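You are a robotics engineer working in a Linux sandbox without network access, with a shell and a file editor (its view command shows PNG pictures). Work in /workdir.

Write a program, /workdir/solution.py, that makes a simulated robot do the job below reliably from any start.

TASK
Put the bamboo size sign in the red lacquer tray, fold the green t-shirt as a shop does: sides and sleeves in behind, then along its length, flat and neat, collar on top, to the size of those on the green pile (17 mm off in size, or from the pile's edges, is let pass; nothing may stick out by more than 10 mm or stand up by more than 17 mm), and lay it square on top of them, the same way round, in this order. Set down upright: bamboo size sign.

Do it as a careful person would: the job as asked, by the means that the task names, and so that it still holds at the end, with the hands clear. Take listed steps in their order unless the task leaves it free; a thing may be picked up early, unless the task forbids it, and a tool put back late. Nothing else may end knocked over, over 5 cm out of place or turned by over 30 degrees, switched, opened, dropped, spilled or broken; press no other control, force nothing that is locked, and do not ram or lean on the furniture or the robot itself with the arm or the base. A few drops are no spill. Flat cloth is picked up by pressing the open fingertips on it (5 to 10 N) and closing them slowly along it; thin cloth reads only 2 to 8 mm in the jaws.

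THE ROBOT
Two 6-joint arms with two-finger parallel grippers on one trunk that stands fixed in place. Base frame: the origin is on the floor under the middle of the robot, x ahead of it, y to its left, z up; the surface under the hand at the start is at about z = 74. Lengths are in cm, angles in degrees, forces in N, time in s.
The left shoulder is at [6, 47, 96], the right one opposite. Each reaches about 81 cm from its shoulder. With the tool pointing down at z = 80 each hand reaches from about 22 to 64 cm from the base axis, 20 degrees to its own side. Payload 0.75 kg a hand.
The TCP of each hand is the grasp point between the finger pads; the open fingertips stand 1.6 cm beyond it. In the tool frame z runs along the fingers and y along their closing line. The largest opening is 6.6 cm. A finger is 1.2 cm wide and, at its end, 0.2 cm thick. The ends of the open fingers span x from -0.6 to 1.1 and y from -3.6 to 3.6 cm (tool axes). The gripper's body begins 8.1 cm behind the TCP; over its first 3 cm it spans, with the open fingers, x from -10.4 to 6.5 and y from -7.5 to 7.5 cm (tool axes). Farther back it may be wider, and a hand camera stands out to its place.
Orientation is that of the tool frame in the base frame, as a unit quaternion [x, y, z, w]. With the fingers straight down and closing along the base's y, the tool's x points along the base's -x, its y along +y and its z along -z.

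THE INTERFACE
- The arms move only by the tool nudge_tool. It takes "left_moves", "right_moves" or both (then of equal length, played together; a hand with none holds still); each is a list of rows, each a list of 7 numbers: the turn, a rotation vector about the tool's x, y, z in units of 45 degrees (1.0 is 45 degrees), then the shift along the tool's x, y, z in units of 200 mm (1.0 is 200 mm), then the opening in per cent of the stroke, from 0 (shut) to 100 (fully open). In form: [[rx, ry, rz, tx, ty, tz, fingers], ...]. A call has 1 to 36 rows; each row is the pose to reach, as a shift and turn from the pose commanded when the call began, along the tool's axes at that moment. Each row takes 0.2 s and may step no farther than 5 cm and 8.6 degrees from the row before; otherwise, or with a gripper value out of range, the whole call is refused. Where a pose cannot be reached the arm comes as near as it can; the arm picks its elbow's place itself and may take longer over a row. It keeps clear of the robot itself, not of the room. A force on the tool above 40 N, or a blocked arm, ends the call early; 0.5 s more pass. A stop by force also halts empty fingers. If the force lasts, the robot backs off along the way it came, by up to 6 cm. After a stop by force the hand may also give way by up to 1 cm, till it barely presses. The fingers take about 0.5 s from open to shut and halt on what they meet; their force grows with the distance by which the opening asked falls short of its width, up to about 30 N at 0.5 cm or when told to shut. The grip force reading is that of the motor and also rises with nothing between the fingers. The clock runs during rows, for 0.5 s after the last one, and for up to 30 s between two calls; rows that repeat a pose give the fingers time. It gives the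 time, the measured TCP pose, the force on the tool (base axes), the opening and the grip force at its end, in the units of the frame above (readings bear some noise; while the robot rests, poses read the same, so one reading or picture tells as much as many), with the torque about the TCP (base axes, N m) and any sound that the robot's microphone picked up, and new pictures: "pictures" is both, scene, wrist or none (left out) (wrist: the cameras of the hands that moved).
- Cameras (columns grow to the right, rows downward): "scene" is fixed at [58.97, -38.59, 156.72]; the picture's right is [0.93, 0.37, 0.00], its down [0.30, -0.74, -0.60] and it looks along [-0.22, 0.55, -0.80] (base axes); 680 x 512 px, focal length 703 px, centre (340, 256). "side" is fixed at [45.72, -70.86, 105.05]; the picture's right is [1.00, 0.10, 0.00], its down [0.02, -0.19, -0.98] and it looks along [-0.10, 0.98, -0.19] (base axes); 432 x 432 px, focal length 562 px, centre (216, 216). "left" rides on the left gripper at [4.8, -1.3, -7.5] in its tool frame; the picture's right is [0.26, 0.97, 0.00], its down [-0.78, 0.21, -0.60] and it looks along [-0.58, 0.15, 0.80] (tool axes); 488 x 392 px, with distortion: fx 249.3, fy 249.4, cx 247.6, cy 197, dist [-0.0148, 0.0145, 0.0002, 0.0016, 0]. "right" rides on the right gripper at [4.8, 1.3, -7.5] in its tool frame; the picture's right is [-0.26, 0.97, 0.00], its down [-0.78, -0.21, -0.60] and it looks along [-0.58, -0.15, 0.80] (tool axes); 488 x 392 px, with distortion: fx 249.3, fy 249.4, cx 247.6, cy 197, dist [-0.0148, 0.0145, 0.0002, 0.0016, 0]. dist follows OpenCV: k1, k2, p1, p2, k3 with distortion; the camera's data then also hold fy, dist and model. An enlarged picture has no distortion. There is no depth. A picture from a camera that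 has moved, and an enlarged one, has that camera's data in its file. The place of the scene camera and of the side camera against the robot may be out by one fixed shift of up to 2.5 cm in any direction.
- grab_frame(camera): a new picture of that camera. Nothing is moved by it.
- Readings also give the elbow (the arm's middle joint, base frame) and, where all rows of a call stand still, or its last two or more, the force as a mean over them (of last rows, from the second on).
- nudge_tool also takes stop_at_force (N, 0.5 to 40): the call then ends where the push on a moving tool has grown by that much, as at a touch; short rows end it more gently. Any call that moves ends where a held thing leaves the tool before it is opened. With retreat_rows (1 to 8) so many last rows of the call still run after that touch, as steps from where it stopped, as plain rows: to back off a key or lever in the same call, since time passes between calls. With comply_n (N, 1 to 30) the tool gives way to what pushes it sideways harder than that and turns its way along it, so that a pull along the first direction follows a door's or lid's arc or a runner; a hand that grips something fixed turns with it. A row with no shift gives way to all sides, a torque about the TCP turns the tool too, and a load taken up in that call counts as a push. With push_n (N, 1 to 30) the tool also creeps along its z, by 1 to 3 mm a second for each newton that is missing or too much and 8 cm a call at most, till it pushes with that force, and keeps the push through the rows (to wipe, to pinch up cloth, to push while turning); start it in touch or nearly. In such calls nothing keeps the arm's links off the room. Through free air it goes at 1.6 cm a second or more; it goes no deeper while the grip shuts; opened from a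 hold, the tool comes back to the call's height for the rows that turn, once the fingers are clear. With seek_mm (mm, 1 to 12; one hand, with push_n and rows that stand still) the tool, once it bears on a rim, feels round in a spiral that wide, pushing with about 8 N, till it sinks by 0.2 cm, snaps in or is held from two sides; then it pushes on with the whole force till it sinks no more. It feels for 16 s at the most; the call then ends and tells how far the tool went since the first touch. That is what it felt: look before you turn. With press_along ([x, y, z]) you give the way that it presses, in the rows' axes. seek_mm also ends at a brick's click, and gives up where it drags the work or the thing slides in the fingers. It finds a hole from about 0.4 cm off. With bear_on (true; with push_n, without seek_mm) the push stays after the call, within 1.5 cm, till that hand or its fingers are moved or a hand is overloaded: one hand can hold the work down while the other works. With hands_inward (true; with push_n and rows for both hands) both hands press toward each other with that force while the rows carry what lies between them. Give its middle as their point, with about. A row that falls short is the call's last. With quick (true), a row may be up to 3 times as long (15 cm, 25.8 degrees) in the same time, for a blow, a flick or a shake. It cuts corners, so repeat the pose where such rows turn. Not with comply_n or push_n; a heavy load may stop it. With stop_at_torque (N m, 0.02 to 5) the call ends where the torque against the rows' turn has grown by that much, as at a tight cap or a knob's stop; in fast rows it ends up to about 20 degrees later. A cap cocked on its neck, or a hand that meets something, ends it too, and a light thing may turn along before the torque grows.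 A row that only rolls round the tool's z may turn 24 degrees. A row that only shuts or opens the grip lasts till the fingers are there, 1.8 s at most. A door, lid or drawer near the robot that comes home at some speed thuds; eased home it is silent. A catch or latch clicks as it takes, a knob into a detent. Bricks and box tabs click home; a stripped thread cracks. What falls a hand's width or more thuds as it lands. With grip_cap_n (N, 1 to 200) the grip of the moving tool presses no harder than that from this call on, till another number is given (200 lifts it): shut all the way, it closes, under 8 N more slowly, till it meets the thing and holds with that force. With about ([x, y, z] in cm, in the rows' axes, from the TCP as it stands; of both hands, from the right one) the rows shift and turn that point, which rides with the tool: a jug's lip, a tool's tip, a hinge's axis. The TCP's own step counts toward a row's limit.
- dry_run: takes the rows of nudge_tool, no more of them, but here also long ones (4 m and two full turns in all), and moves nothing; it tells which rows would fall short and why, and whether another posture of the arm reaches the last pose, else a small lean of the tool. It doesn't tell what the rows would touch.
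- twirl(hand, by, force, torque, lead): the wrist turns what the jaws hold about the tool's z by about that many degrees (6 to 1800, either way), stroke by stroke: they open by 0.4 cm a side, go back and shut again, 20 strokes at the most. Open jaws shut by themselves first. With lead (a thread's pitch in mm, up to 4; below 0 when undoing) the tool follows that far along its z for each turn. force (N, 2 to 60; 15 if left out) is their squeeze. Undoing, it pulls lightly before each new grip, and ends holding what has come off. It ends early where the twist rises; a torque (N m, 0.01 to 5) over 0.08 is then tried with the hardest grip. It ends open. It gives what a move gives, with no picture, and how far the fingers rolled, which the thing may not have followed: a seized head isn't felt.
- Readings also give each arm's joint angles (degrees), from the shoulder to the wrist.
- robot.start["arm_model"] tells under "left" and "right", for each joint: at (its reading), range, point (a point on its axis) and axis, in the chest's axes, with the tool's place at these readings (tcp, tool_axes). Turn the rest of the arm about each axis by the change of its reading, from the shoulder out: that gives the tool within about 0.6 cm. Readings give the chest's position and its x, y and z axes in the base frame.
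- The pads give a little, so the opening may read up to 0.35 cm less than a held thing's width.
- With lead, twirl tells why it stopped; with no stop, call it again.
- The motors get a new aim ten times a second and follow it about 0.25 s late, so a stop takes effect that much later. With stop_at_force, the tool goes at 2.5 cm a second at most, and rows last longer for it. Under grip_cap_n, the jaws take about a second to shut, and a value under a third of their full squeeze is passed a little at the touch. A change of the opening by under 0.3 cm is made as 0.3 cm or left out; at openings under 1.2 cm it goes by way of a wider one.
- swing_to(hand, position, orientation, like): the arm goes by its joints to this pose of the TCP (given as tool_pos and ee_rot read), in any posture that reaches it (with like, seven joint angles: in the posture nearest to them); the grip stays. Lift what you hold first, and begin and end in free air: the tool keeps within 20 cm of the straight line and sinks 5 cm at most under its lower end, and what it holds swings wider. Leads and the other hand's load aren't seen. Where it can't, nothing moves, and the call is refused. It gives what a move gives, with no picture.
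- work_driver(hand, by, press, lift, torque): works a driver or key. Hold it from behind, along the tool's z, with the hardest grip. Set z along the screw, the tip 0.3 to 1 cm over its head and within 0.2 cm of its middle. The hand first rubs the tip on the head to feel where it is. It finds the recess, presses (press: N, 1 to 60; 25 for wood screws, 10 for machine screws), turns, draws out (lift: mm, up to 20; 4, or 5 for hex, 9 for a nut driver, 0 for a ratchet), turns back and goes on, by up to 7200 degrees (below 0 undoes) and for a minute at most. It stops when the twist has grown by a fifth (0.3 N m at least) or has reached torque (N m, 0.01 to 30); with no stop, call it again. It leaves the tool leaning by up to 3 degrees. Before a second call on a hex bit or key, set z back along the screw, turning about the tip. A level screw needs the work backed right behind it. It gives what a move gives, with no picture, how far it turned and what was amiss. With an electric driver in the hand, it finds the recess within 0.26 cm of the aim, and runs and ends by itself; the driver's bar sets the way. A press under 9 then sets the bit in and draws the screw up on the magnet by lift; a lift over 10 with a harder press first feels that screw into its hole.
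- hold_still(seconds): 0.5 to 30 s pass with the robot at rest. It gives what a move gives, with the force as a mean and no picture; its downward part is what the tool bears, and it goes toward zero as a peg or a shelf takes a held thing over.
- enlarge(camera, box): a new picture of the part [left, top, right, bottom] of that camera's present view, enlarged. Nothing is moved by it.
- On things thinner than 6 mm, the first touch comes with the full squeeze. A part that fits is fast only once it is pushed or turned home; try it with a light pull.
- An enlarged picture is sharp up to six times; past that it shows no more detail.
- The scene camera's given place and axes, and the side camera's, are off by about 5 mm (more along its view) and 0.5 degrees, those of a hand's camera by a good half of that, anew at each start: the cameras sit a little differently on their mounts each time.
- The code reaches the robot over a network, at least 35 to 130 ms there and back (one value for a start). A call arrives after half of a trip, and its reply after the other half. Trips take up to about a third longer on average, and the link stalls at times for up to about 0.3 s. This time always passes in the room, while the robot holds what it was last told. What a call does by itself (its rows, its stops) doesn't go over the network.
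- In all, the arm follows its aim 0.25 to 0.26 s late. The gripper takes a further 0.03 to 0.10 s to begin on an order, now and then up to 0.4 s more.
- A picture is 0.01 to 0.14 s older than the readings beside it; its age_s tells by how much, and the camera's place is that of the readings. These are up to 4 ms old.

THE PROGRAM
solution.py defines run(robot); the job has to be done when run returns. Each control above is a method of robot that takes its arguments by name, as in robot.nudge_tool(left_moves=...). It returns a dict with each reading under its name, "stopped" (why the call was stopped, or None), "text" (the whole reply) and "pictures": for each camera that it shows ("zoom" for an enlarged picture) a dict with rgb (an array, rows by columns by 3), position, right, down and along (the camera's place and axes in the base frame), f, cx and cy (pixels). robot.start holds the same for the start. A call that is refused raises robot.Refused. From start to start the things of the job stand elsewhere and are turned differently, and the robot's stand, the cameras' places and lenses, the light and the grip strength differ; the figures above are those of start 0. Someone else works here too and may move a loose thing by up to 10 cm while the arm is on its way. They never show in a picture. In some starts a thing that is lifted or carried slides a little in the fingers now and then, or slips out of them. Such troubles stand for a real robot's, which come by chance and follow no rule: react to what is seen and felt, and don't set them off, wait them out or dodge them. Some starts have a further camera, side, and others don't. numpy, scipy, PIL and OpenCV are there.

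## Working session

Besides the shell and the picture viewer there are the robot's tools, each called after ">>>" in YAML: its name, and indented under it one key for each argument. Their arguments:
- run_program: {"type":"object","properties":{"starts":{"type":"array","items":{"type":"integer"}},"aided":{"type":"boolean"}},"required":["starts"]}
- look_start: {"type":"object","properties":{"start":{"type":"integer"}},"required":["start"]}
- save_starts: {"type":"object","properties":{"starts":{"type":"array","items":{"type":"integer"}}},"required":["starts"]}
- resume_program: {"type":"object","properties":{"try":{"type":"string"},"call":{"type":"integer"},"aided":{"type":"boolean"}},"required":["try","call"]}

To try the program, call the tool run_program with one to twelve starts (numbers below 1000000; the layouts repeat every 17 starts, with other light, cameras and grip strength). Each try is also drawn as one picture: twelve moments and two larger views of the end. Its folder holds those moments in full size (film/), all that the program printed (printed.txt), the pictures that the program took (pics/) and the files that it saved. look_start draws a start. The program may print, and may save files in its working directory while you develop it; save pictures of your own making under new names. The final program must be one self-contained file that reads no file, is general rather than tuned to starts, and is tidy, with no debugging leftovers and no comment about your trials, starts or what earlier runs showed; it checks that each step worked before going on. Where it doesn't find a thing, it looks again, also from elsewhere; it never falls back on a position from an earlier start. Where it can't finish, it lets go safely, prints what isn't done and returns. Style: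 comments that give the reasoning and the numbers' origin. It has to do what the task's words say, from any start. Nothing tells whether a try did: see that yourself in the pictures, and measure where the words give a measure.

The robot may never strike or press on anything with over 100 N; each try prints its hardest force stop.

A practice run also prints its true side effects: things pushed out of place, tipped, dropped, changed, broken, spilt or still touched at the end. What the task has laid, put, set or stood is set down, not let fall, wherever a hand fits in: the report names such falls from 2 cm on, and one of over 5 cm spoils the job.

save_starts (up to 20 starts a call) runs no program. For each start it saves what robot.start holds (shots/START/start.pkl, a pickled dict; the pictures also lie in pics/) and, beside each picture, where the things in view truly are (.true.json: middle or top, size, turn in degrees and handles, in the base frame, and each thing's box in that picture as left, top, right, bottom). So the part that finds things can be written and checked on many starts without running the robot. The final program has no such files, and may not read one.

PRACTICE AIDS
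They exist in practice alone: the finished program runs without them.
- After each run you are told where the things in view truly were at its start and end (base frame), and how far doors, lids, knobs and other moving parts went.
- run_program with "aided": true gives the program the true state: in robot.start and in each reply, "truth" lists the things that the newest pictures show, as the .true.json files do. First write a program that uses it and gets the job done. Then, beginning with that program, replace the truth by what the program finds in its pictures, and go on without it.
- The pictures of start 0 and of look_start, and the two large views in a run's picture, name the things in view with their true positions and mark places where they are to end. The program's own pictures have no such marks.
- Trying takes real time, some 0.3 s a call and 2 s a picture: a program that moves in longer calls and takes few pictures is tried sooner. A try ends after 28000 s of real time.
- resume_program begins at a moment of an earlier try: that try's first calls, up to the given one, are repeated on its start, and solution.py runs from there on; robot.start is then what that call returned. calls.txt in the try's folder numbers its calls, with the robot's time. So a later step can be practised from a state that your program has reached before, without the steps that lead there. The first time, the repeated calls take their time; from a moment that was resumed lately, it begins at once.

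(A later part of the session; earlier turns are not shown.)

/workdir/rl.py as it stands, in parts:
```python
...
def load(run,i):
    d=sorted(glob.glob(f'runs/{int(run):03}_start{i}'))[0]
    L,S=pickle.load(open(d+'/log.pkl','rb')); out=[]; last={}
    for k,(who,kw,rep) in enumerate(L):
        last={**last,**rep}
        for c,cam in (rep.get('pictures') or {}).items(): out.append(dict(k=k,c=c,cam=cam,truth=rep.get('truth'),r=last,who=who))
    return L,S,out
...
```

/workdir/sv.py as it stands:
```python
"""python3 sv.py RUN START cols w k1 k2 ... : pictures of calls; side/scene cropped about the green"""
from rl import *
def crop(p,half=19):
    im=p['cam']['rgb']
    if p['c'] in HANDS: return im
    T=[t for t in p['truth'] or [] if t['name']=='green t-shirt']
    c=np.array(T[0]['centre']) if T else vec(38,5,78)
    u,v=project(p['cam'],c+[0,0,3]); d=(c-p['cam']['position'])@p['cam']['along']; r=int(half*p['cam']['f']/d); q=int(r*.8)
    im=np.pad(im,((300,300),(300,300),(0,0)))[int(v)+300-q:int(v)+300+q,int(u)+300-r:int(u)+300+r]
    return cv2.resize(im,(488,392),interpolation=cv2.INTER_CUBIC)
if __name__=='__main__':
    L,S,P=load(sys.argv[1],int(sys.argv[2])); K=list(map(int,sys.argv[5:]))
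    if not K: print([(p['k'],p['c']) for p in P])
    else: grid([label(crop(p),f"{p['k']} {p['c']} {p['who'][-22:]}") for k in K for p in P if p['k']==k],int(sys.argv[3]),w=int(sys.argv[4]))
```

```bash
cd /workdir && cp p3_job.py old/p3_job_022.py && python3 fin.py 22; python3 fin.py 22 x; for s in 717 724 714; do echo "=== $s"; sed -n '/== turn_shirt/,/== turn_strip/p' runs/022_start$s/log.txt | cut -c1-230 | head -60; done
```

```text
714 FL[ 9.1 11.1] FR[10. -8.] NL[-10.4   9.2] NR[-10.8  -7.8] neck[10.5  0.1] ctr[-0.8  0.8] yaw 3 top 3.2 grip  hem 0.28/0.32
715 FL[ 9.1 10.3] FR[ 9.5 -7.7] NL[-10.8   8.4] NR[-11.1  -9.1] neck[10.   0.4] ctr[-1.5  0.4] yaw 5 top 3.1 grip  hem 0.35/0.3
718 FL[9.1 9.7] FR[10.7 -8.4] NL[-10.7   7.8] NR[-10.6  -9.2] neck[10.7  0.7] ctr[-0.7  0.3] yaw 4 top 3.6 grip  hem 0.29/0.34
720 FL[ 8.9 12.2] FR[10.9 -7.8] NL[-11.    9.5] NR[-9.4 -8.9] neck[11.3  2.8] ctr[-0.2  1.6] yaw 5 top 2.8 grip  hem 0.29/0.34
722 FL[10.9  6.6] FR[  8.7 -11.1] NL[-10.5   8.4] NR[-11.8  -8.8] neck[10.  -4.4] ctr[-1.5 -0.8] yaw -6 top 3.3 grip  hem 0.3/0.27
723 FL[9.5 9.4] FR[11.  -6.5] NL[-10.3   7.8] NR[-10.3  -8.4] neck[10.6  0.4] ctr[-0.8  0.2] yaw 5 top 3.1 grip  hem 0.34/0.31
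726 FL[ 7.8 10.4] FR[10.4 -6.6] NL[-11.    7.6] NR[-10.5  -8.8] neck[10.1  1. ] ctr[-1.2  0.5] yaw 7 top 3.2 grip  hem 0.36/0.74
727 FL[10.6  7. ] FR[ 9.8 -9.8] NL[-10.1   7.9] NR[-11.2  -7.8] neck[10.4 -2.7] ctr[-1.1 -0.7] yaw -4 top 2.9 grip  hem 0.29/0.32
729 FL[ 8.7 10.8] FR[ 9.4 -8.1] NL[-11.    8.7] NR[-11.2  -9. ] neck[10.  1.] ctr[-1.5  0.4] yaw 4 top 3.0 grip  hem 0.32/0.36
730 FL[ 8.2 10.3] FR[ 8.5 -8.2] NL[-10.7   9. ] NR[-11.3  -9.4] neck[9.5 0.8] ctr[-1.8  0.2] yaw 4 top 3.1 grip  hem 0.42/0.36
714 FL[ 8.8 11.1] FR[10. -8.] NL[-10.6   8.9] NR[-10.7  -8. ] neck[10.4  0.2] ctr[-0.9  0.8] yaw 3 top 3.2 grip  hem 0.28/0.32
715 FL[ 9.2 10.2] FR[ 9.5 -7.8] NL[-10.6   8.5] NR[-11.2  -9. ] neck[10.   0.3] ctr[-1.5  0.4] yaw 4 top 3.1 grip  hem 0.35/0.3
718 FL[9.1 9.7] FR[10.6 -8.4] NL[-10.6   8. ] NR[-10.8  -8.9] neck[10.7  0.6] ctr[-0.6  0.3] yaw 3 top 3.6 grip  hem 0.29/0.34
720 FL[ 8.8 12.1] FR[11.4 -7.5] NL[-11.1   8.9] NR[-9.6 -9.3] neck[11.2  2.4] ctr[-0.3  1.2] yaw 7 top 2.7 grip  hem 0.29/0.34
722 FL[10.9  6.6] FR[  8.9 -11.1] NL[-10.4   8.3] NR[-11.5  -9. ] neck[10.2 -4.4] ctr[-1.4 -0.9] yaw -5 top 3.3 grip  hem 0.3/0.27
723 FL[9.5 9.4] FR[11.  -6.5] NL[-10.2   7.9] NR[-10.4  -8.4] neck[10.6  0.4] ctr[-0.7  0.3] yaw 5 top 3.1 grip  hem 0.34/0.31
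726 FL[ 7.9 10.4] FR[10.5 -6.7] NL[-11.    7.6] NR[-10.5  -8.7] neck[10.1  0.9] ctr[-1.2  0.4] yaw 7 top 3.2 grip  hem 0.36/0.74
727 FL[10.5  6.9] FR[ 9.7 -9.9] NL[-10.2   7.7] NR[-11.2  -7.8] neck[10.3 -2.8] ctr[-1.1 -0.8] yaw -4 top 2.9 grip  hem 0.29/0.32
729 FL[ 8.9 10.6] FR[ 9.3 -8.3] NL[-10.9   8.8] NR[-11.3  -8.9] neck[10.1  0.7] ctr[-1.5  0.4] yaw 4 top 3.0 grip  hem 0.32/0.36
730 FL[ 8.2 10.3] FR[ 8.5 -8.3] NL[-10.6   9. ] NR[-11.3  -9.3] neck[9.5 0.7] ctr[-1.8  0.1] yaw 3 top 3.1 grip  hem 0.42/0.36
=== 717
== turn_shirt (after call 22) cpu=0.9
  # find t-shirt 0.94 [24.45, -4.03, -5.0]
  # shirt 1.0 [24.35, -3.39, -5.94]
[23] slide.hover.travel t=22.9 | l [62.5, 9.4, 82.3] F=[-11, 8, 1] w=0.0 g=21 | r [31.3, -14.4, 84.0] F=[-4, -5, 1] w=0.0 g=21
[24] turn_shirt.slide.hover t=24.2 | l [62.7, 9.2, 75.8] F=[-4, 4, 3] w=0.0 g=22 | r [31.7, -13.9, 77.2] F=[2, 0, 4] w=0.0 g=22
  # mount left [0.11, 0.07, 0.0]
  # hand error left [0.37, 0.16, 0.21, 1.23, -0.91, -2.73] [0.29] 109.0
  # mount right [-0.06, 0.29, 0.0]
  # hand error right [-0.13, -1.07, 0.48, -0.86, 1.18, -0.02] [0.0] 99.0
[27] slide.press.shift t=26.6 | l [62.3, 8.9, 74.3] F=[3, 0, 7] w=0.0 g=21 | r [31.4, -14.2, 74.2] F=[1, 1, 4] w=0.0 g=22
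[28] turn_shirt.slide.reach t=32.2 | l [29.6, 6.5, 74.5] F=[-1, 7, 7] w=0.0 g=22 | r [54.9, -23.2, 74.2] F=[-9, -5, 6] w=0.0 g=22
[29] turn_shirt.slide.shift t=33.2 | l [28.5, 6.9, 78.7] F=[0, 1, -3] w=0.0 g=22 | r [54.6, -23.2, 78.1] F=[-1, -1, -4] w=0.0 g=22
[30] slide.look.travel t=35.4 | l [31.4, 39.0, 115.8] F=[-1, -1, -5] w=6.6 g=0 | r [40.0, -37.7, 113.2] F=[-1, 0, -5] w=6.59 g=0
  # find t-shirt 0.9 [43.03, -32.55, 85.0]
  # shirt 0.67 [43.22, -31.54, 85.65]
== fold_first_side (after call 33) cpu=1.3
  # part [41.14, -32.65, 82.94] 1.0
  # part [43.21, -31.42, 84.93] 1.0
[34] pinch.hover.travel t=37.6 | l [36.4, 8.1, 83.5] F=[-5, 6, 1] w=3.64 g=0 | r [34.8, -27.3, 84.4] F=[2, 0, 2] w=3.6 g=0
[35] fold_first_side.pinch.hover t=39.0 | l [36.9, 7.3, 77.2] F=[1, -2, 2] w=3.64 g=0 | r [35.0, -27.1, 77.2] F=[1, 1, 3] w=3.6 g=0
  # hand error left [0.29, -0.47, 0.12, 0.73, -1.15, -5.03] [0.08] 266.0
  # hand error right [-0.07, -0.81, -0.13, -0.06, 1.54, -1.7] [0.0] 277.0
[38] pinch.press.shift t=42.1 | l [35.9, 7.8, 74.5] F=[0, 1, 8] w=3.54 g=0 | r [34.7, -26.5, 74.3] F=[-1, -2, 8] w=3.58 g=0
[39] fold_first_side.pinch.shut t=44.7 | l [35.9, 7.7, 74.4] F=[-2, 3, 9] w=0.3 g=28 | r [34.8, -26.3, 74.2] F=[-2, -3, 11] w=0.22 g=28
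[40] fold_first_side.pinch.shut t=45.5 | l [35.9, 7.7, 74.4] F=[-1, 3, 10] w=0.3 g=28 | r [34.8, -26.3, 74.2] F=[-3, -3, 11] w=0.22 g=28
[41] attempt.fold_first_side.pinch t=46.4 | r [34.5, -26.1, 74.2] F=[-6, -4, 17] w=3.94 g=0
[42] fold_first_side.pinch.shift t=47.4 | r [34.0, -26.4, 76.4] F=[1, 1, -4] w=4.02 g=0
[43] pinch.press.shift t=50.6 | r [35.1, -25.9, 74.3] F=[-4, -1, 10] w=3.98 g=0
[44] fold_first_side.pinch.shut t=53.3 | r [35.4, -25.9, 74.1] F=[-3, -2, 10] w=0.2 g=28
[45] fold_first_side.pinch.shut t=54.1 | r [35.4, -25.9, 74.1] F=[-4, -2, 10] w=0.2 g=28
[46] attempt.fold_first_side.pinch t=55.1 | r [35.3, -25.8, 74.2] F=[-5, -2, 15] w=4.34 g=0
[47] fold_first_side.pinch.shift t=56.0 | r [34.7, -26.2, 76.2] F=[1, 2, -4] w=4.43 g=0
[48] pinch.press.shift t=59.4 | r [35.3, -26.0, 74.3] F=[-4, -2, 12] w=4.38 g=0
[49] fold_first_side.pinch.shut t=66.0 | r [35.7, -26.0, 74.2] F=[-1, 0, 11] w=0.51 g=4
[50] fold_first_side.pinch.shut t=66.7 | r [35.7, -26.0, 74.2] F=[-1, -1, 11] w=0.51 g=4
[51] fold_first_side.carry.reach t=70.1 | l [24.4, 10.8, 111.9] F=[0, 0, -4] w=0.29 g=28 | r [23.4, -25.3, 112.6] F=[1, 1, -4] w=0.21 g=28
[52] fold_first_side.carry.reach t=75.3 | l [61.6, 10.7, 75.7] F=[2, -2, 1] w=0.29 g=28 | r [60.2, -24.5, 75.7] F=[-10, -4, 2] w=0.21 g=27
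[53] attempt.fold_first_side t=76.3 | l [61.7, 10.9, 75.5] F=[1, -1, 2] w=2.39 g=0 | r [60.4, -24.5, 75.8] F=[-9, -4, 2] w=2.41 g=0
[55] attempt.fold_first_side.reach t=78.3 | l [63.5, 11.9, 80.7] F=[-1, 2, -4] w=2.39 g=0 | r [62.7, -24.9, 81.8] F=[7, 4, -4] w=2.41 g=0
[56] fold_first_side.look.travel t=80.5 | l [31.7, 39.2, 115.9] F=[-2, -1, -5] w=6.57 g=0 | r [39.4, -37.2, 113.4] F=[0, 0, -3] w=6.6 g=0
== fold_second_side (after call 59) cpu=2.0
  # part [60.44, -27.06, 97.26] 1.0
  # part [47.94, -26.86, 66.21] 0.89
  # far [16.98, -0.91]
  # FAILED the first side hasn't come to lie on its fold line
[60] look.travel t=82.3 | l [31.7, 39.2, 115.9] F=[0, -2, -5] w=6.57 g=0 | r [39.4, -37.2, 113.4] F=[1, 1, -3] w=6.6 g=0
== return_pile (after call 63) cpu=2.2
=== 724
== turn_shirt (after call 22) cpu=0.9
  # find t-shirt 0.91 [28.71, -8.07, -10.0]
  # shirt 0.99 [28.45, -8.58, -8.56]
[23] slide.hover.travel t=24.6 | l [61.4, 2.9, 82.6] F=[-9, 7, 2] w=0.0 g=25 | r [35.0, -19.5, 84.2] F=[1, 0, 2] w=0.0 g=26
[24] turn_shirt.slide.hover t=26.1 | l [61.7, 2.8, 75.7] F=[-9, 8, 3] w=0.0 g=25 | r [35.3, -19.2, 77.1] F=[0, 1, 2] w=0.0 g=26
  # mount left [-0.03, 0.09, 0.0]
  # hand error left [0.62, 0.13, 0.28, -0.91, -0.76, -1.64] [0.0] 172.0
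  # mount right [-0.06, -0.01, 0.0]
  # hand error right [0.08, 0.39, -0.23, 0.02, -0.22, 1.79] [0.09] 123.0
[27] slide.press.shift t=28.5 | l [61.5, 2.8, 74.6] F=[-8, 8, 8] w=0.0 g=25 | r [34.9, -19.6, 74.3] F=[-1, -2, 7] w=0.0 g=26
[28] turn_shirt.slide.reach t=34.2 | l [34.2, 0.9, 74.1] F=[-3, 9, 6] w=0.0 g=26 | r [60.1, -22.9, 74.3] F=[-13, -6, 6] w=0.0 g=26
[29] turn_shirt.slide.shift t=35.4 | l [33.3, 1.2, 77.9] F=[0, 1, -4] w=0.0 g=26 | r [59.5, -23.2, 78.1] F=[4, 1, -3] w=0.0 g=26
[30] slide.look.travel t=37.6 | l [31.3, 38.6, 115.0] F=[-1, -1, -3] w=6.6 g=0 | r [40.1, -37.1, 113.1] F=[2, 0, -2] w=6.6 g=0
  # find t-shirt 0.88 [49.03, -32.55, 85.0]
  # shirt 0.64 [50.55, -30.78, 89.0]
== fold_first_side (after call 33) cpu=1.3
  # part [47.52, -32.48, 83.73] 1.0
  # part [50.57, -30.79, 89.04] 1.0
[34] pinch.hover.travel t=39.9 | l [41.7, 7.1, 83.4] F=[-6, 7, 0] w=3.6 g=0 | r [42.1, -26.8, 84.5] F=[1, 0, 2] w=3.65 g=0
[35] fold_first_side.pinch.hover t=41.2 | l [42.2, 6.6, 77.0] F=[0, -2, 3] w=3.6 g=0 | r [42.1, -26.8, 77.2] F=[2, 1, 2] w=3.65 g=0
  # hand error left [0.04, 0.06, 0.24, -0.97, 0.05, -1.18] [0.01] 239.0
  # hand error right [0.39, 0.28, -0.25, -0.07, -1.17, 1.59] [0.0] 252.0
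[38] pinch.press.shift t=44.5 | l [41.8, 7.1, 74.1] F=[-4, 3, 10] w=3.59 g=0 | r [41.6, -27.2, 74.3] F=[2, 1, 8] w=3.56 g=0
[39] fold_first_side.pinch.shut t=51.7 | l [41.9, 7.2, 74.1] F=[-2, 1, 10] w=0.33 g=32 | r [41.6, -27.1, 74.3] F=[0, 0, 10] w=0.55 g=4
[40] fold_first_side.pinch.shut t=52.5 | l [41.9, 7.2, 74.1] F=[-1, 1, 9] w=0.33 g=32 | r [41.6, -27.1, 74.3] F=[0, 0, 10] w=0.55 g=4
[41] fold_first_side.carry.reach t=56.1 | l [23.8, 10.4, 111.6] F=[0, 0, -4] w=0.33 g=32 | r [23.4, -25.7, 112.4] F=[0, 1, -4] w=0.2 g=33
[42] fold_first_side.carry.reach t=61.4 | l [61.4, 10.0, 75.7] F=[2, -2, 2] w=0.33 g=32 | r [60.5, -25.1, 75.4] F=[-9, -4, 3] w=0.2 g=33
[43] attempt.fold_first_side t=62.4 | l [61.4, 10.2, 75.4] F=[-3, 3, 3] w=2.42 g=0 | r [60.7, -25.0, 75.4] F=[-6, -3, 2] w=2.39 g=0
[45] attempt.fold_first_side.reach t=64.2 | l [63.2, 11.2, 80.3] F=[1, 0, -4] w=2.43 g=0 | r [62.9, -25.6, 81.8] F=[9, 4, -4] w=2.39 g=0
[46] fold_first_side.look.travel t=66.5 | l [30.9, 38.6, 115.7] F=[-1, -1, -3] w=6.57 g=0 | r [40.4, -37.0, 113.5] F=[2, 1, -2] w=6.58 g=0
== fold_second_side (after call 49) cpu=1.9
  # part [59.72, -27.19, 94.89] 1.0
  # part [47.62, -26.49, 63.31] 0.88
  # far [16.63, -1.53]
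  # FAILED the first side hasn't come to lie on its fold line
[50] look.travel t=68.3 | l [30.9, 38.6, 115.7] F=[0, -1, -3] w=6.57 g=0 | r [40.4, -37.0, 113.6] F=[0, 0, -2] w=6.58 g=0
== return_pile (after call 53) cpu=2.1
=== 714
== turn_shirt (after call 22) cpu=0.9
  # find t-shirt 0.92 [22.36, -7.0, 0.0]
  # shirt 1.0 [21.69, -6.06, -1.67]
[23] slide.hover.travel t=23.1 | l [58.2, 9.1, 82.9] F=[-11, 9, 0] w=0.0 g=26 | r [29.6, -16.2, 84.0] F=[0, -3, 2] w=0.0 g=25
[24] turn_shirt.slide.hover t=24.5 | l [58.6, 8.8, 76.6] F=[1, -1, 2] w=0.0 g=26 | r [29.8, -15.9, 77.1] F=[1, 1, 2] w=0.0 g=26
  # mount left [-0.02, -0.01, 0.0]
  # hand error left [0.13, 0.05, 0.09, -0.18, -0.15, 1.47] [0.64] 226.0
  # mount right [-0.19, -0.39, 0.0]
  # hand error right [0.01, 0.02, -0.01, -0.06, -0.03, 0.44] [0.25] 144.0
[27] slide.press.shift t=26.9 | l [58.2, 8.9, 74.4] F=[0, 0, 7] w=0.0 g=26 | r [29.5, -16.2, 74.3] F=[1, 1, 5] w=0.0 g=25
[28] turn_shirt.slide.reach t=32.5 | l [29.5, 6.3, 74.1] F=[-1, 5, 6] w=0.0 g=26 | r [55.5, -22.9, 74.3] F=[-11, -5, 5] w=0.0 g=25
[29] turn_shirt.slide.shift t=33.5 | l [28.5, 6.7, 78.5] F=[1, -2, -3] w=0.0 g=26 | r [54.9, -23.2, 78.3] F=[-1, -1, -3] w=0.0 g=25
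[30] slide.look.travel t=35.7 | l [31.0, 38.8, 115.9] F=[-2, 0, -4] w=6.61 g=0 | r [40.3, -37.1, 113.1] F=[-1, 0, -4] w=6.61 g=0
  # find t-shirt 0.9 [44.03, -31.55, 85.0]
  # shirt 0.83 [44.97, -30.94, 88.41]
== fold_first_side (after call 33) cpu=1.3
  # part [43.96, -31.58, 87.11] 1.0
  # part [44.96, -30.76, 87.58] 1.0
[34] pinch.hover.travel t=38.0 | l [35.4, 8.2, 83.5] F=[-5, 6, 0] w=3.6 g=0 | r [36.7, -26.9, 84.4] F=[2, 1, 2] w=3.6 g=0
[35] fold_first_side.pinch.hover t=39.4 | l [35.9, 7.5, 77.2] F=[0, -1, 3] w=3.6 g=0 | r [36.8, -26.5, 77.1] F=[2, 1, 3] w=3.6 g=0
  # hand error left [0.21, -0.15, 0.09, -0.1, -0.1, 1.52] [0.05] 256.0
  # hand error right [-0.02, -0.12, 0.02, -0.14, -0.08, 0.72] [0.0] 251.0
[38] pinch.press.shift t=42.6 | l [35.7, 7.9, 74.1] F=[1, -1, 9] w=3.64 g=0 | r [36.4, -26.7, 74.3] F=[2, -2, 9] w=3.6 g=0
[39] fold_first_side.pinch.shut t=45.2 | l [35.8, 7.8, 74.2] F=[-2, 1, 10] w=0.32 g=33 | r [36.5, -26.5, 74.2] F=[0, 0, 11] w=0.32 g=28
[40] fold_first_side.pinch.shut t=46.0 | l [35.8, 7.8, 74.2] F=[-2, 1, 10] w=0.32 g=34 | r [36.5, -26.5, 74.2] F=[0, 0, 11] w=0.32 g=28
[41] fold_first_side.carry.reach t=49.4 | l [23.3, 10.6, 111.7] F=[1, -3, -2] w=0.32 g=33 | r [23.4, -25.5, 112.7] F=[1, 2, -5] w=0.32 g=28
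[42] fold_first_side.carry.reach t=54.6 | l [60.6, 10.4, 75.4] F=[-3, 0, 2] w=0.32 g=32 | r [60.3, -24.8, 75.5] F=[-9, -3, 2] w=0.32 g=28
[43] attempt.fold_first_side t=60.6 | l [60.5, 10.5, 75.2] F=[5, -3, 0] w=2.42 g=0 | r [60.6, -25.1, 75.5] F=[-3, -1, 0] w=2.42 g=0
[45] attempt.fold_first_side.reach t=62.3 | l [62.6, 11.4, 80.7] F=[1, -1, -4] w=2.42 g=0 | r [63.0, -25.8, 81.7] F=[8, 3, -4] w=2.42 g=0
[46] fold_first_side.look.travel t=64.5 | l [30.6, 39.3, 115.1] F=[-2, 0, -3] w=6.61 g=0 | r [40.2, -36.5, 113.4] F=[0, 1, -3] w=6.61 g=0
== fold_second_side (after call 49) cpu=1.9
  # part [56.58, -29.01, 93.68] 1.0
  # part [56.33, -28.9, 93.98] 1.0
  # far [7.26, 8.94]
[50] clamp.hover.travel t=66.8 | l [29.2, 1.8, 83.5] F=[-4, 8, 0] w=4.58 g=0 | r [40.2, -27.7, 84.7] F=[2, -1, 1] w=4.58 g=0
[51] fold_second_side.clamp.hover t=68.2 | l [29.5, 1.5, 76.8] F=[0, 0, 1] w=4.58 g=0 | r [40.3, -27.5, 77.3] F=[1, 0, 2] w=4.58 g=0
  # hand error left [0.25, -0.09, 0.26, -0.04, -0.3, 1.44] [0.0] 285.0
  # hand error right [-0.05, -0.15, -0.01, -0.22, 0.04, 0.74] [0.02] 298.0
[54] clamp.press.shift t=70.8 | l [29.4, 1.7, 74.3] F=[0, 0, 8] w=4.58 g=0 | r [39.8, -27.7, 74.4] F=[-4, -3, 11] w=4.58 g=1
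[55] fold_second_side.clamp.shut t=72.6 | l [31.3, 2.5, 74.1] F=[-4, 2, 6] w=0.17 g=33 | r [41.8, -27.3, 74.2] F=[-6, -3, 4] w=0.21 g=21
[56] fold_second_side.clamp.shut t=73.4 | l [31.3, 2.5, 74.1] F=[-3, 1, 6] w=0.17 g=33 | r [41.8, -27.3, 74.2] F=[-6, -2, 4] w=0.21 g=20
[59] fold_second_side.carry.reach t=76.6 | l [53.5, 4.2, 82.0] F=[-4, 3, 3] w=0.17 g=33 | r [51.4, -26.5, 77.6] F=[-13, -4, 2] w=0.21 g=21
  # lag [0.26, -0.19, -0.26] [0.1, -0.45, 0.0]
[60] fold_second_side.carry.reach t=78.0 | l [57.6, 3.7, 76.5] F=[1, -2, 3] w=0.17 g=32 | r [52.8, -26.6, 75.0] F=[14, 5, -3] w=0.21 g=21
  # ends [-0.04, -0.58, 0.15] [-0.29, 0.27, -0.73]
[61] attempt.fold_second_side.let_go t=79.0 | l [57.6, 3.9, 76.2] F=[3, -2, 2] w=2.38 g=0 | r [52.8, -26.6, 74.9] F=[15, 5, -2] w=2.42 g=0
[63] fold_second_side.let_go.shift t=80.0 | l [61.1, 3.0, 76.7] F=[2, -1, 2] w=2.38 g=0 | r [56.0, -26.5, 75.4] F=[-7, -2, -1] w=2.42 g=0
[64] fold_second_side.let_go.shift t=81.2 | l [61.2, 2.9, 80.6] F=[0, 0, -5] w=2.38 g=0 | r [56.7, -26.6, 81.4] F=[-1, 1, -3] w=2.42 g=0
[65] fold_second_side.look.travel t=83.8 | l [30.6, 38.9, 115.1] F=[1, -2, -4] w=6.61 g=0 | r [40.0, -37.0, 113.5] F=[-1, -1, -4] w=6.61 g=0
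  # find t-shirt with its sides folded in 0.88 [56.91, -29.82, 95.0]
  # strip [56.29, -28.75, 94.69] [16.51, 18.29]
== turn_strip (after call 69) cpu=2.5
```

View /workdir/runs/022_start717/film.png

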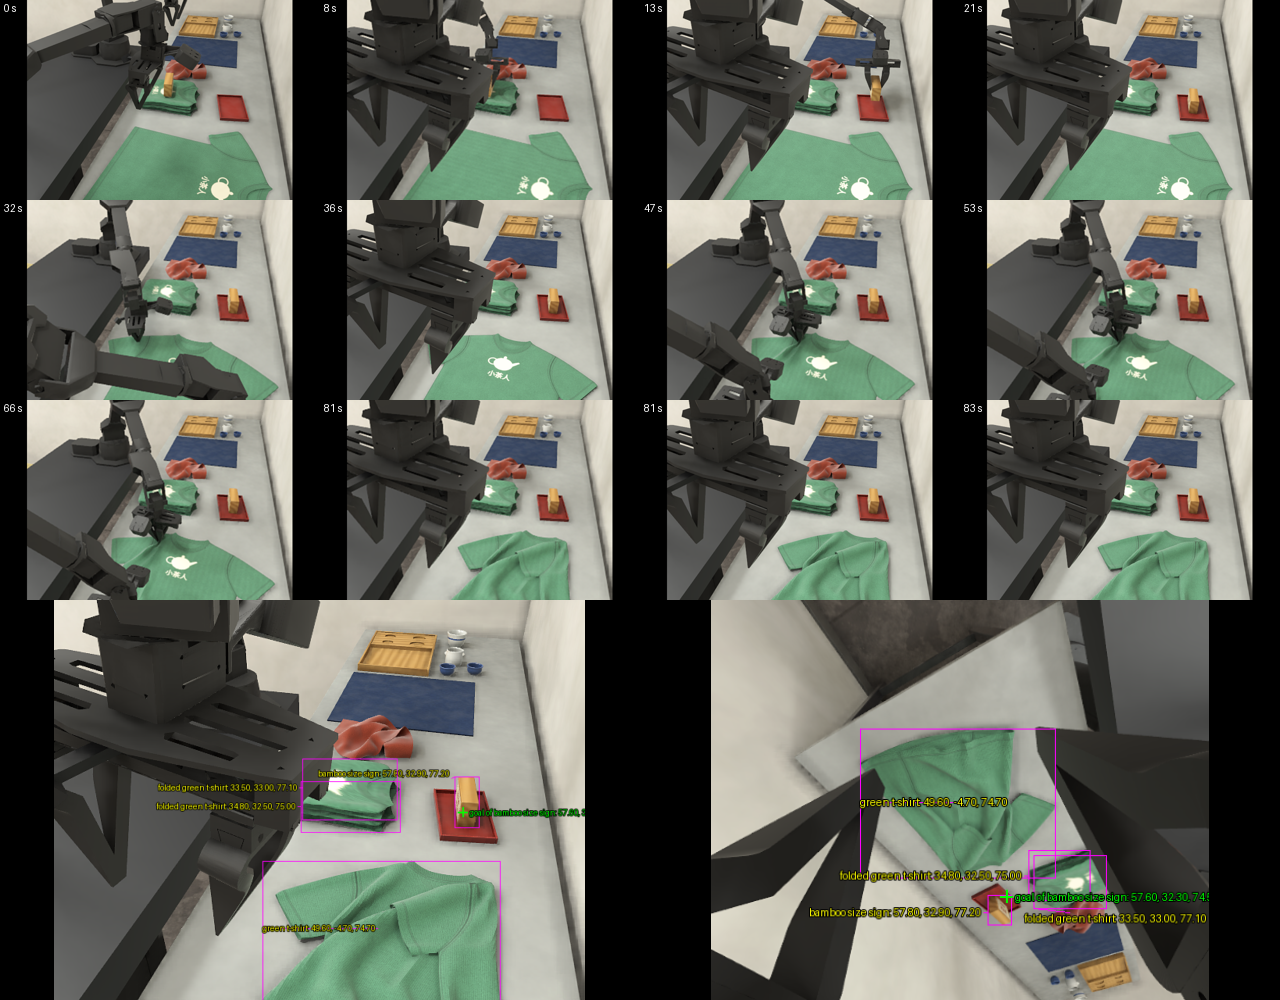

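```bash
cd /workdir && cat > t50.py <<'EOF'
import re,glob
for d in sorted(glob.glob('runs/0[12]*_start*')):
    if int(d[5:8])<14: continue
    try: txt=open(d+'/log.txt').read()
    except: continue
    out=[];pt=None
    for l in txt.split('\n'):
        m=re.match(r'\[(\d+)\] (\S+) t=([\d.]+)',l)
        if not m: continue
        t=float(m[3])
        if 'pinch.shut' in m[2] and t-pt>1.2:
            out.append(' '.join(f"{h}{w}/{g}" for h,w,g in re.findall(r'\| (\w) .*?w=([\d.]+) g=(\d+)',l))+f'({t-pt:.1f}s)')
        if 'fold_first_side.carry' in m[2] and (not out or not out[-1].startswith('->')):
            out.append('-> '+' '.join(f"{h}{w}" for h,w,g in re.findall(r'\| (\w) .*?w=([\d.]+) g=(\d+)',l)))
        pt=t
    print(d[5:], ' ; '.join(out))
EOF
python3 t50.py
```

```text
014_start0 l0.32/30 r0.32/30(2.8s) ; -> l0.32 r0.32
014_start18 l0.31/25 r0.78/3(7.0s) ; -> l0.31 r0.34
014_start19 l0.34/25 r0.35/26(2.8s) ; -> l0.34 r0.34
014_start29 l0.32/33 r0.32/30(3.2s) ; -> l0.32 r0.32
014_start39 l0.66/0 r0.7/0(6.8s) ; -> l0.31 r0.35
014_start44 l0.34/25 r0.34/25(2.4s) ; -> l0.34 r0.34
014_start5 l0.33/31 r0.33/29(2.2s) ; -> l0.3 r0.33
014_start50 l0.34/25 r0.34/33(2.1s) ; -> l0.34 r0.34
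014_start51 l0.34/33 r0.31/33(2.8s) ; -> l0.31 r0.31
014_start56 l0.33/25 r0.33/30(2.6s) ; -> l0.33 r0.33
014_start6 l0.63/3 r0.72/3(7.0s) ; -> l0.34 r0.36
014_start68 l0.35/21 r0.38/17(2.8s) ; -> l0.35 r0.38
015_start0 l0.35/30 r0.32/30(3.0s) ; -> l0.35 r0.32
015_start18 l0.62/3 r0.62/2(7.5s) ; -> l0.34 r0.34
015_start19 l0.34/26 r0.36/26(2.7s) ; -> l0.32 r0.35
015_start29 l0.53/4 r0.49/6(6.8s) ; -> l0.32 r0.47
015_start39 l0.62/4 r0.35/27(7.3s) ; -> l0.31 r0.35
015_start44 l0.56/5 r0.22/23(7.6s) ; l0.39/25 r0.53/5(7.0s) ; -> l0.36 r0.45
015_start5 l0.33/30 r0.74/3(7.1s) ; -> l0.33 r0.33
015_start50 l0.34/33 r0.34/33(2.8s) ; -> l0.34 r0.34
015_start51 l0.34/33 r0.36/24(2.0s) ; -> l0.34 r0.36
015_start56 l0.55/4 r0.59/4(6.8s) ; -> l0.33 r0.3
015_start6 l0.65/3 r0.68/4(7.2s) ; -> l0.32 r0.34
015_start68 l0.35/22 r0.66/4(7.3s) ; -> l0.35 r0.35
016_start100 l0.35/26 r0.35/25(3.0s) ; -> l0.35 r0.35
016_start101 l0.32/33 r0.36/30(2.8s) ; -> l0.32 r0.36
016_start102 l0.33/27 r0.79/3(6.8s) ; -> l0.33 r0.33
016_start103 l0.53/4 r0.55/4(7.0s) ; -> l0.32 r0.32
016_start104 l0.21/27 r0.36/23(2.5s) ; l0.31/27 r0.47/27(2.8s) ; -> l0.31 r0.47
016_start105 l0.61/2 r0.27/28(7.3s) ; -> l0.29 r0.27
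016_start106 l0.32/24 r0.38/23(2.8s) ; -> l0.32 r0.35
016_start107 l0.33/33 r0.33/33(2.8s) ; -> l0.33 r0.33
016_start108 l0.36/21 r0.36/26(2.6s) ; -> l0.33 r0.36
016_start109 l0.32/24 r0.21/23(2.5s) ; l0.72/3 r0.32/17(7.1s) ; -> l0.32 r0.32
016_start110 l0.7/3 r0.68/3(7.3s) ; -> l0.32 r0.34
016_start112 l0.35/22 r0.42/23(2.9s) ; -> l0.35 r0.38
017_start200 l0.31/33 r0.33/33(2.6s) ; -> l0.31 r0.33
017_start201 l0.45/6 r0.59/5(6.6s) ; -> l0.42 r0.53
017_start202 l0.55/3 r0.6/4(6.8s) ; -> l0.35 r0.35
017_start203 l0.34/27 r0.37/27(2.5s) ; -> l0.34 r0.37
017_start204 l0.62/4 r0.59/4(7.8s) ; -> l0.31 r0.31
017_start205 l0.32/33 r0.32/30(3.8s) ; -> l0.32 r0.32
017_start206 l0.34/21 r0.36/21(2.4s) ; -> l0.34 r0.36
017_start208 l0.35/28 r0.32/34(7.0s) ; -> l0.35 r0.31
017_start211 l0.3/33 r0.2/33(2.6s) ; -> l0.3 r0.2
017_start212 l0.67/3 r0.62/4(7.2s) ; -> l0.28 r0.31
017_start214 l0.32/33 r0.32/31(7.2s) ; -> l0.32 r0.32
017_start216 l0.46/5 r0.72/4(7.1s) ; -> l0.42 r0.32
018_start306 l0.62/4 r0.68/3(7.1s) ; -> l0.33 r0.33
018_start309 l0.31/26 r0.26/33(3.0s) ; -> l0.31 r0.26
018_start311 l0.32/27 r0.62/3(6.8s) ; -> l0.32 r0.35
018_start312 l0.61/4 r0.61/3(7.0s) ; -> l0.32 r0.32
018_start313 l0.3/33 r0.3/31(2.5s) ; -> l0.3 r0.3
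018_start314 l0.35/26 r0.35/26(2.6s) ; -> l0.32 r0.35
018_start315 l0.33/24 r0.31/22(2.6s) ; -> l0.33 r0.29
018_start316 l0.57/3 r0.7/4(6.8s) ; -> l0.33 r0.31
018_start317 l0.32/24 r0.36/29(7.3s) ; -> l0.32 r0.36
018_start318 l0.32/33 r0.68/4(7.4s) ; -> l0.32 r0.3
018_start319 l0.3/28 r0.34/27(2.8s) ; -> l0.3 r0.34
018_start322 l0.57/3 r0.64/3(6.6s) ; -> l0.35 r0.34
019_start408 l0.35/26 r0.76/3(7.0s) ; -> l0.35 r0.32
019_start409 l0.32/33 r0.34/33(2.9s) ; -> l0.32 r0.34
019_start410 l0.35/21 r0.37/21(2.5s) ; -> l0.35 r0.36
019_start411 l0.3/33 r0.21/27(2.8s) ; r0.21/33(2.8s) ; r0.23/20(2.4s) ; r0.21/33(2.3s) ; l0.32/29 r0.3/27(7.2s) ; -> l0.32 r0.3
019_start412 l0.62/4 r0.34/33(7.4s) ; -> l0.34 r0.34
019_start413 l0.31/33 r0.31/33(11.6s) ; -> l0.31 r0.31
019_start416 l0.31/26 r0.34/25(2.7s) ; -> l0.31 r0.34
019_start418 l0.32/33 r0.56/4(7.0s) ; -> l0.32 r0.33
019_start420 l0.32/29 r0.36/29(2.6s) ; -> l0.32 r0.36
019_start422 l0.6/4 r0.31/33(7.9s) ; -> l0.31 r0.31
019_start423 l0.36/24 r0.36/24(2.7s) ; -> l0.32 r0.36
019_start424 l0.34/33 r0.3/31(1.8s) ; -> l0.34 r0.3
020_start511 l0.32/33 r0.32/33(3.2s) ; -> l0.3 r0.32
020_start512 l0.57/4 r0.36/23(7.1s) ; -> l0.32 r0.36
020_start513 l0.34/25 r0.34/28(2.6s) ; -> l0.34 r0.34
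020_start514 l0.32/33 r0.32/33(3.0s) ; -> l0.32 r0.32
020_start516 l0.66/4 r0.73/3(6.8s) ; -> l0.36 r0.36
020_start517 l0.3/33 r0.19/33(2.6s) ; r0.3/30(2.5s) ; -> l0.3 r0.3
020_start518 l0.32/33 r0.37/28(3.0s) ; -> l0.32 r0.36
020_start519 l0.33/33 r0.3/33(3.0s) ; -> l0.33 r0.3
020_start520 l0.34/23 r0.36/23(2.6s) ; -> l0.34 r0.36
020_start521 l0.32/32 r0.36/34(2.6s) ; -> l0.29 r0.36
020_start522 l0.33/33 r0.33/33(2.9s) ; -> l0.33 r0.3
020_start526 l0.32/30 r0.48/8(7.8s) ; -> l0.32 r0.47
021_start612 l0.33/33 r0.32/33(7.1s) ; -> l0.33 r0.32
021_start614 l0.32/28 r0.38/26(2.9s) ; -> l0.32 r0.38
021_start616 l0.32/30 r0.32/30(2.8s) ; -> l0.32 r0.32
021_start617 l0.32/33 r0.34/28(2.7s) ; -> l0.32 r0.34
021_start619 l0.65/4 r0.17/29(7.0s) ; r0.24/26(2.1s) ; r0.54/4(7.0s) ; -> l0.31 r0.31
021_start620 l0.34/29 r0.34/31(3.4s) ; -> l0.32 r0.32
021_start622 l0.34/25 r0.32/33(2.9s) ; -> l0.33 r0.32
021_start624 l0.35/24 r0.35/24(3.0s) ; -> l0.35 r0.35
021_start625 l0.3/33 r0.55/4(6.8s) ; -> l0.3 r0.32
021_start626 l0.82/0 r0.78/4(2.0s) ; l0.4/12 r0.34/26(5.6s) ; -> l0.4 r0.34
021_start627 l0.31/32 r0.34/32(2.7s) ; -> l0.31 r0.34
021_start628 l0.53/5 r0.62/4(7.0s) ; -> l0.34 r0.31
022_start714 l0.32/33 r0.32/28(2.6s) ; -> l0.32 r0.32
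022_start715 l0.62/4 r0.38/28(7.2s) ; -> l0.3 r0.35
022_start717 l0.3/28 r0.22/28(2.6s) ; r0.2/28(2.7s) ; r0.51/4(6.6s) ; -> l0.29 r0.21
022_start718 l0.34/33 r0.31/33(2.8s) ; -> l0.31 r0.31
022_start720 l0.65/5 r0.34/26(7.5s) ; -> l0.32 r0.34
022_start722 l0.43/7 r0.3/33(7.2s) ; -> l0.41 r0.32
022_start723 l0.31/33 r0.61/4(7.2s) ; -> l0.31 r0.31
022_start724 l0.33/32 r0.55/4(7.2s) ; -> l0.33 r0.2
022_start726 l0.55/5 r0.55/7(6.6s) ; -> l0.3 r0.49
022_start727 l0.32/32 r0.65/4(12.1s) ; -> l0.32 r0.32
022_start729 l0.32/27 r0.36/27(2.6s) ; -> l0.32 r0.32
022_start730 l0.34/23 r0.36/23(2.6s) ; -> l0.34 r0.34
```

```bash
cd /workdir && cat rl.py && cat who.py && python3 - <<'EOF'
from rl import *
for s,k in ((717,49),(724,39),(714,43)):
    L,S,P=load(22,s); print(L[k][2]['text']); print({a:(b if a not in('left_moves','right_moves') else np.round(b,3).tolist()) for a,b in L[k][1].items()}); print()
EOF
```

```text
"""read a run's log"""
import pickle,glob,sys,os
from c2 import *
from vis import top,project
def load(run,i):
    d=sorted(glob.glob(f'runs/{int(run):03}_start{i}'))[0]
    L,S=pickle.load(open(d+'/log.pkl','rb')); out=[]; last={}
    for k,(who,kw,rep) in enumerate(L):
        last={**last,**rep}
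        for c,cam in (rep.get('pictures') or {}).items(): out.append(dict(k=k,c=c,cam=cam,truth=rep.get('truth'),r=last,who=who))
    return L,S,out
def starts(run): return sorted(int(d.split('start')[-1]) for d in glob.glob(f'runs/{int(run):03}_start*'))
def grid(ims,cols,name='v/a.jpg',w=None):
    if w: ims=[cv2.resize(i,(w,int(w*i.shape[0]/i.shape[1])),interpolation=cv2.INTER_AREA) for i in ims]
    H=max(i.shape[0] for i in ims); W=max(i.shape[1] for i in ims)
    ims=[np.pad(i,((0,H-i.shape[0]),(0,W-i.shape[1]),(0,0))) for i in ims]
    ims+=[np.zeros_like(ims[0])]*(-len(ims)%cols)
    Image.fromarray(np.vstack([np.hstack(ims[k:k+cols]) for k in range(0,len(ims),cols)])).save(name,quality=88)
def label(im,t):
    im=np.ascontiguousarray(im); cv2.putText(im,str(t),(4,im.shape[0]-6),0,.55,(255,255,255),3); cv2.putText(im,str(t),(4,im.shape[0]-6),0,.55,(200,0,0),1); return im
def mkview(p,st=None,fitted=False):
    c=p['c']; g=st['grey'][c] if st and c in st['grey'] else table_colour(p['cam'])
    piv=tip(p['r'],c) if c in HANDS else np.array(p['cam']['position'],float)
    if fitted: return View(p['cam'],g,piv,(.03,.05),st['errors'][c])
    return View(p['cam'],g,piv,(.6,2.5) if c in HANDS else (1.3,.5))

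def tp(v,**k):
    o,ax=v.camera(); cam={**v.picture,'position':o,'right':ax[:,0],'down':ax[:,1],'along':ax[:,2]}; return top(cam,**k)
"""python3 who.py RUN cols w 'who:cam:index,...' starts : pictures chosen by caller name"""
from sv import *
run=int(sys.argv[1]); ims=[]
for i in list(map(int,sys.argv[5:])) or starts(run):
    L,S,P=load(run,i)
    for spec in sys.argv[4].split(','):
        w,c,n,*h=spec.split(':'); Q=[p for p in P if w in p['who'] and p['c']==c]
        try: p=Q[int(n)]; ims.append(label(crop(p,*map(float,h)),f"{i} #{p['k']}"))
        except IndexError: ims.append(np.zeros((392,488,3),np.uint8))
grid(ims,int(sys.argv[2]),w=int(sys.argv[3]))
time: 66.0
left_tool_pos: [35.85, 7.68, 75.97]
left_ee_rot: [0.75, 0.661, 0.007, 0.007]
left_force: [-1.1, 2.4, 10.9]
left_torque: [-0.01, -0.02, -0.04]
left_width: 0.3
left_gripper_force: 28.3
left_joint angles: [53.2, 43.4, 0.0, 83.0, -1.2, 52.9, -43.3]
left_elbow: [20.9, 27.01, 113.7]
right_tool_pos: [35.67, -26.03, 75.76]
right_ee_rot: [-0.676, 0.737, 0.003, 0.014]
right_force: [-1.4, 0.3, 11.4]
right_torque: [-0.04, 0.01, -0.04]
right_width: 0.51
right_gripper_force: 3.8
right_joint angles: [34.9, 26.2, 0.0, 118.8, 1.0, 33.5, -51.1]
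right_elbow: [21.21, -36.42, 120.29]
right joints allow a turn about the tool's z of: [220.0, -120.0]
chest position: [-0.02, 0.0, 96.01]
chest axes: [[1.0, 0.0, 0.0003], [0.0, 1.0, -0.0001], [-0.0003, 0.0001, 1.0]]
{'right_moves': [[0.0, 0.0, 0.0, 0.0, 0.0, 0.001, 53.333], [0.0, 0.0, 0.0, 0.0, 0.0, 0.002, 40.0], [0.0, 0.0, 0.0, 0.0, 0.0, 0.003, 26.667], [0.0, 0.0, 0.0, 0.0, 0.0, 0.004, 13.333], [0.0, 0.0, 0.0, 0.0, 0.0, 0.005, 0.0]], 'push_n': 9}

time: 51.7
left_tool_pos: [41.88, 7.18, 75.7]
left_ee_rot: [0.746, 0.666, 0.003, 0.01]
left_force: [-1.7, 1.2, 9.5]
left_torque: [0.06, 0.05, 0.04]
left_width: 0.33
left_gripper_force: 32.1
left_joint angles: [48.1, 50.9, 0.0, 68.3, -0.4, 59.7, -48.2]
left_elbow: [24.11, 26.91, 110.31]
right_tool_pos: [41.57, -27.16, 75.89]
right_ee_rot: [-0.699, 0.715, 0.001, 0.012]
right_force: [0.5, 0.2, 9.5]
right_torque: [-0.04, 0.09, 0.03]
right_width: 0.55
right_gripper_force: 3.8
right_joint angles: [28.9, 31.2, 0.0, 108.0, 0.7, 39.5, -60.5]
right_elbow: [24.12, -37.0, 118.6]
left joints allow a turn about the tool's z of: [120.0, -220.0]
right joints allow a turn about the tool's z of: [230.0, -110.0]
chest position: [-0.03, 0.01, 96.0]
chest axes: [[1.0, 0.0, 0.0003], [0.0, 1.0, -0.0001], [-0.0003, 0.0001, 1.0]]
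{'left_moves': [[0.0, 0.0, 0.0, 0.0, 0.0, 0.001, 43.636], [0.0, 0.0, 0.0, 0.0, 0.0, 0.002, 32.727], [0.0, 0.0, 0.0, 0.0, 0.0, 0.003, 21.818], [0.0, 0.0, 0.0, 0.0, 0.0, 0.004, 10.909], [0.0, 0.0, 0.0, 0.0, 0.0, 0.005, 0.0]], 'right_moves': [[0.0, 0.0, 0.0, -0.0, -0.0, 0.001, 43.636], [0.0, 0.0, 0.0, -0.0, -0.0, 0.002, 32.727], [0.0, 0.0, 0.0, -0.0, -0.0, 0.003, 21.818], [0.0, 0.0, 0.0, -0.0, -0.0, 0.004, 10.909], [0.0, 0.0, 0.0, -0.0, -0.0, 0.005, 0.0]], 'push_n': 7}

time: 60.6
left_tool_pos: [59.91, 10.57, 76.7]
left_ee_rot: [0.694, 0.693, 0.111, 0.164]
left_force: [4.6, -3.3, -0.4]
left_mean force: [3.86, -2.82, -0.35]
left_torque: [0.06, 0.07, -0.04]
left_width: 2.42
left_gripper_force: 0.1
left_joint angles: [37.1, 63.1, 0.0, 44.7, -12.6, 52.2, -47.1]
left_elbow: [29.5, 29.2, 104.29]
right_tool_pos: [60.21, -25.09, 77.06]
right_ee_rot: [0.701, -0.701, 0.09, -0.1]
right_force: [-3.2, -0.9, 0.4]
right_mean force: [-3.98, -1.21, 1.52]
right_torque: [-0.06, 0.04, -0.04]
right_width: 2.42
right_gripper_force: 0.1
right_joint angles: [23.9, 50.6, 0.0, 67.4, -7.5, 47.8, -61.8]
right_elbow: [30.68, -36.09, 110.39]
left joints allow a turn about the tool's z of: [120.0, -220.0]
right joints allow a turn about the tool's z of: [230.0, -110.0]
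chest position: [0.01, -0.0, 96.0]
chest axes: [[1.0, 0.0, 0.0], [0.0, 1.0, 0.0], [0.0, 0.0, 1.0]]
{'left_moves': [[0.0, 0.0, 0.0, 0.0, 0.0, 0.0, 36.364]], 'right_moves': [[0.0, 0.0, 0.0, 0.0, 0.0, 0.0, 36.364]]}
```

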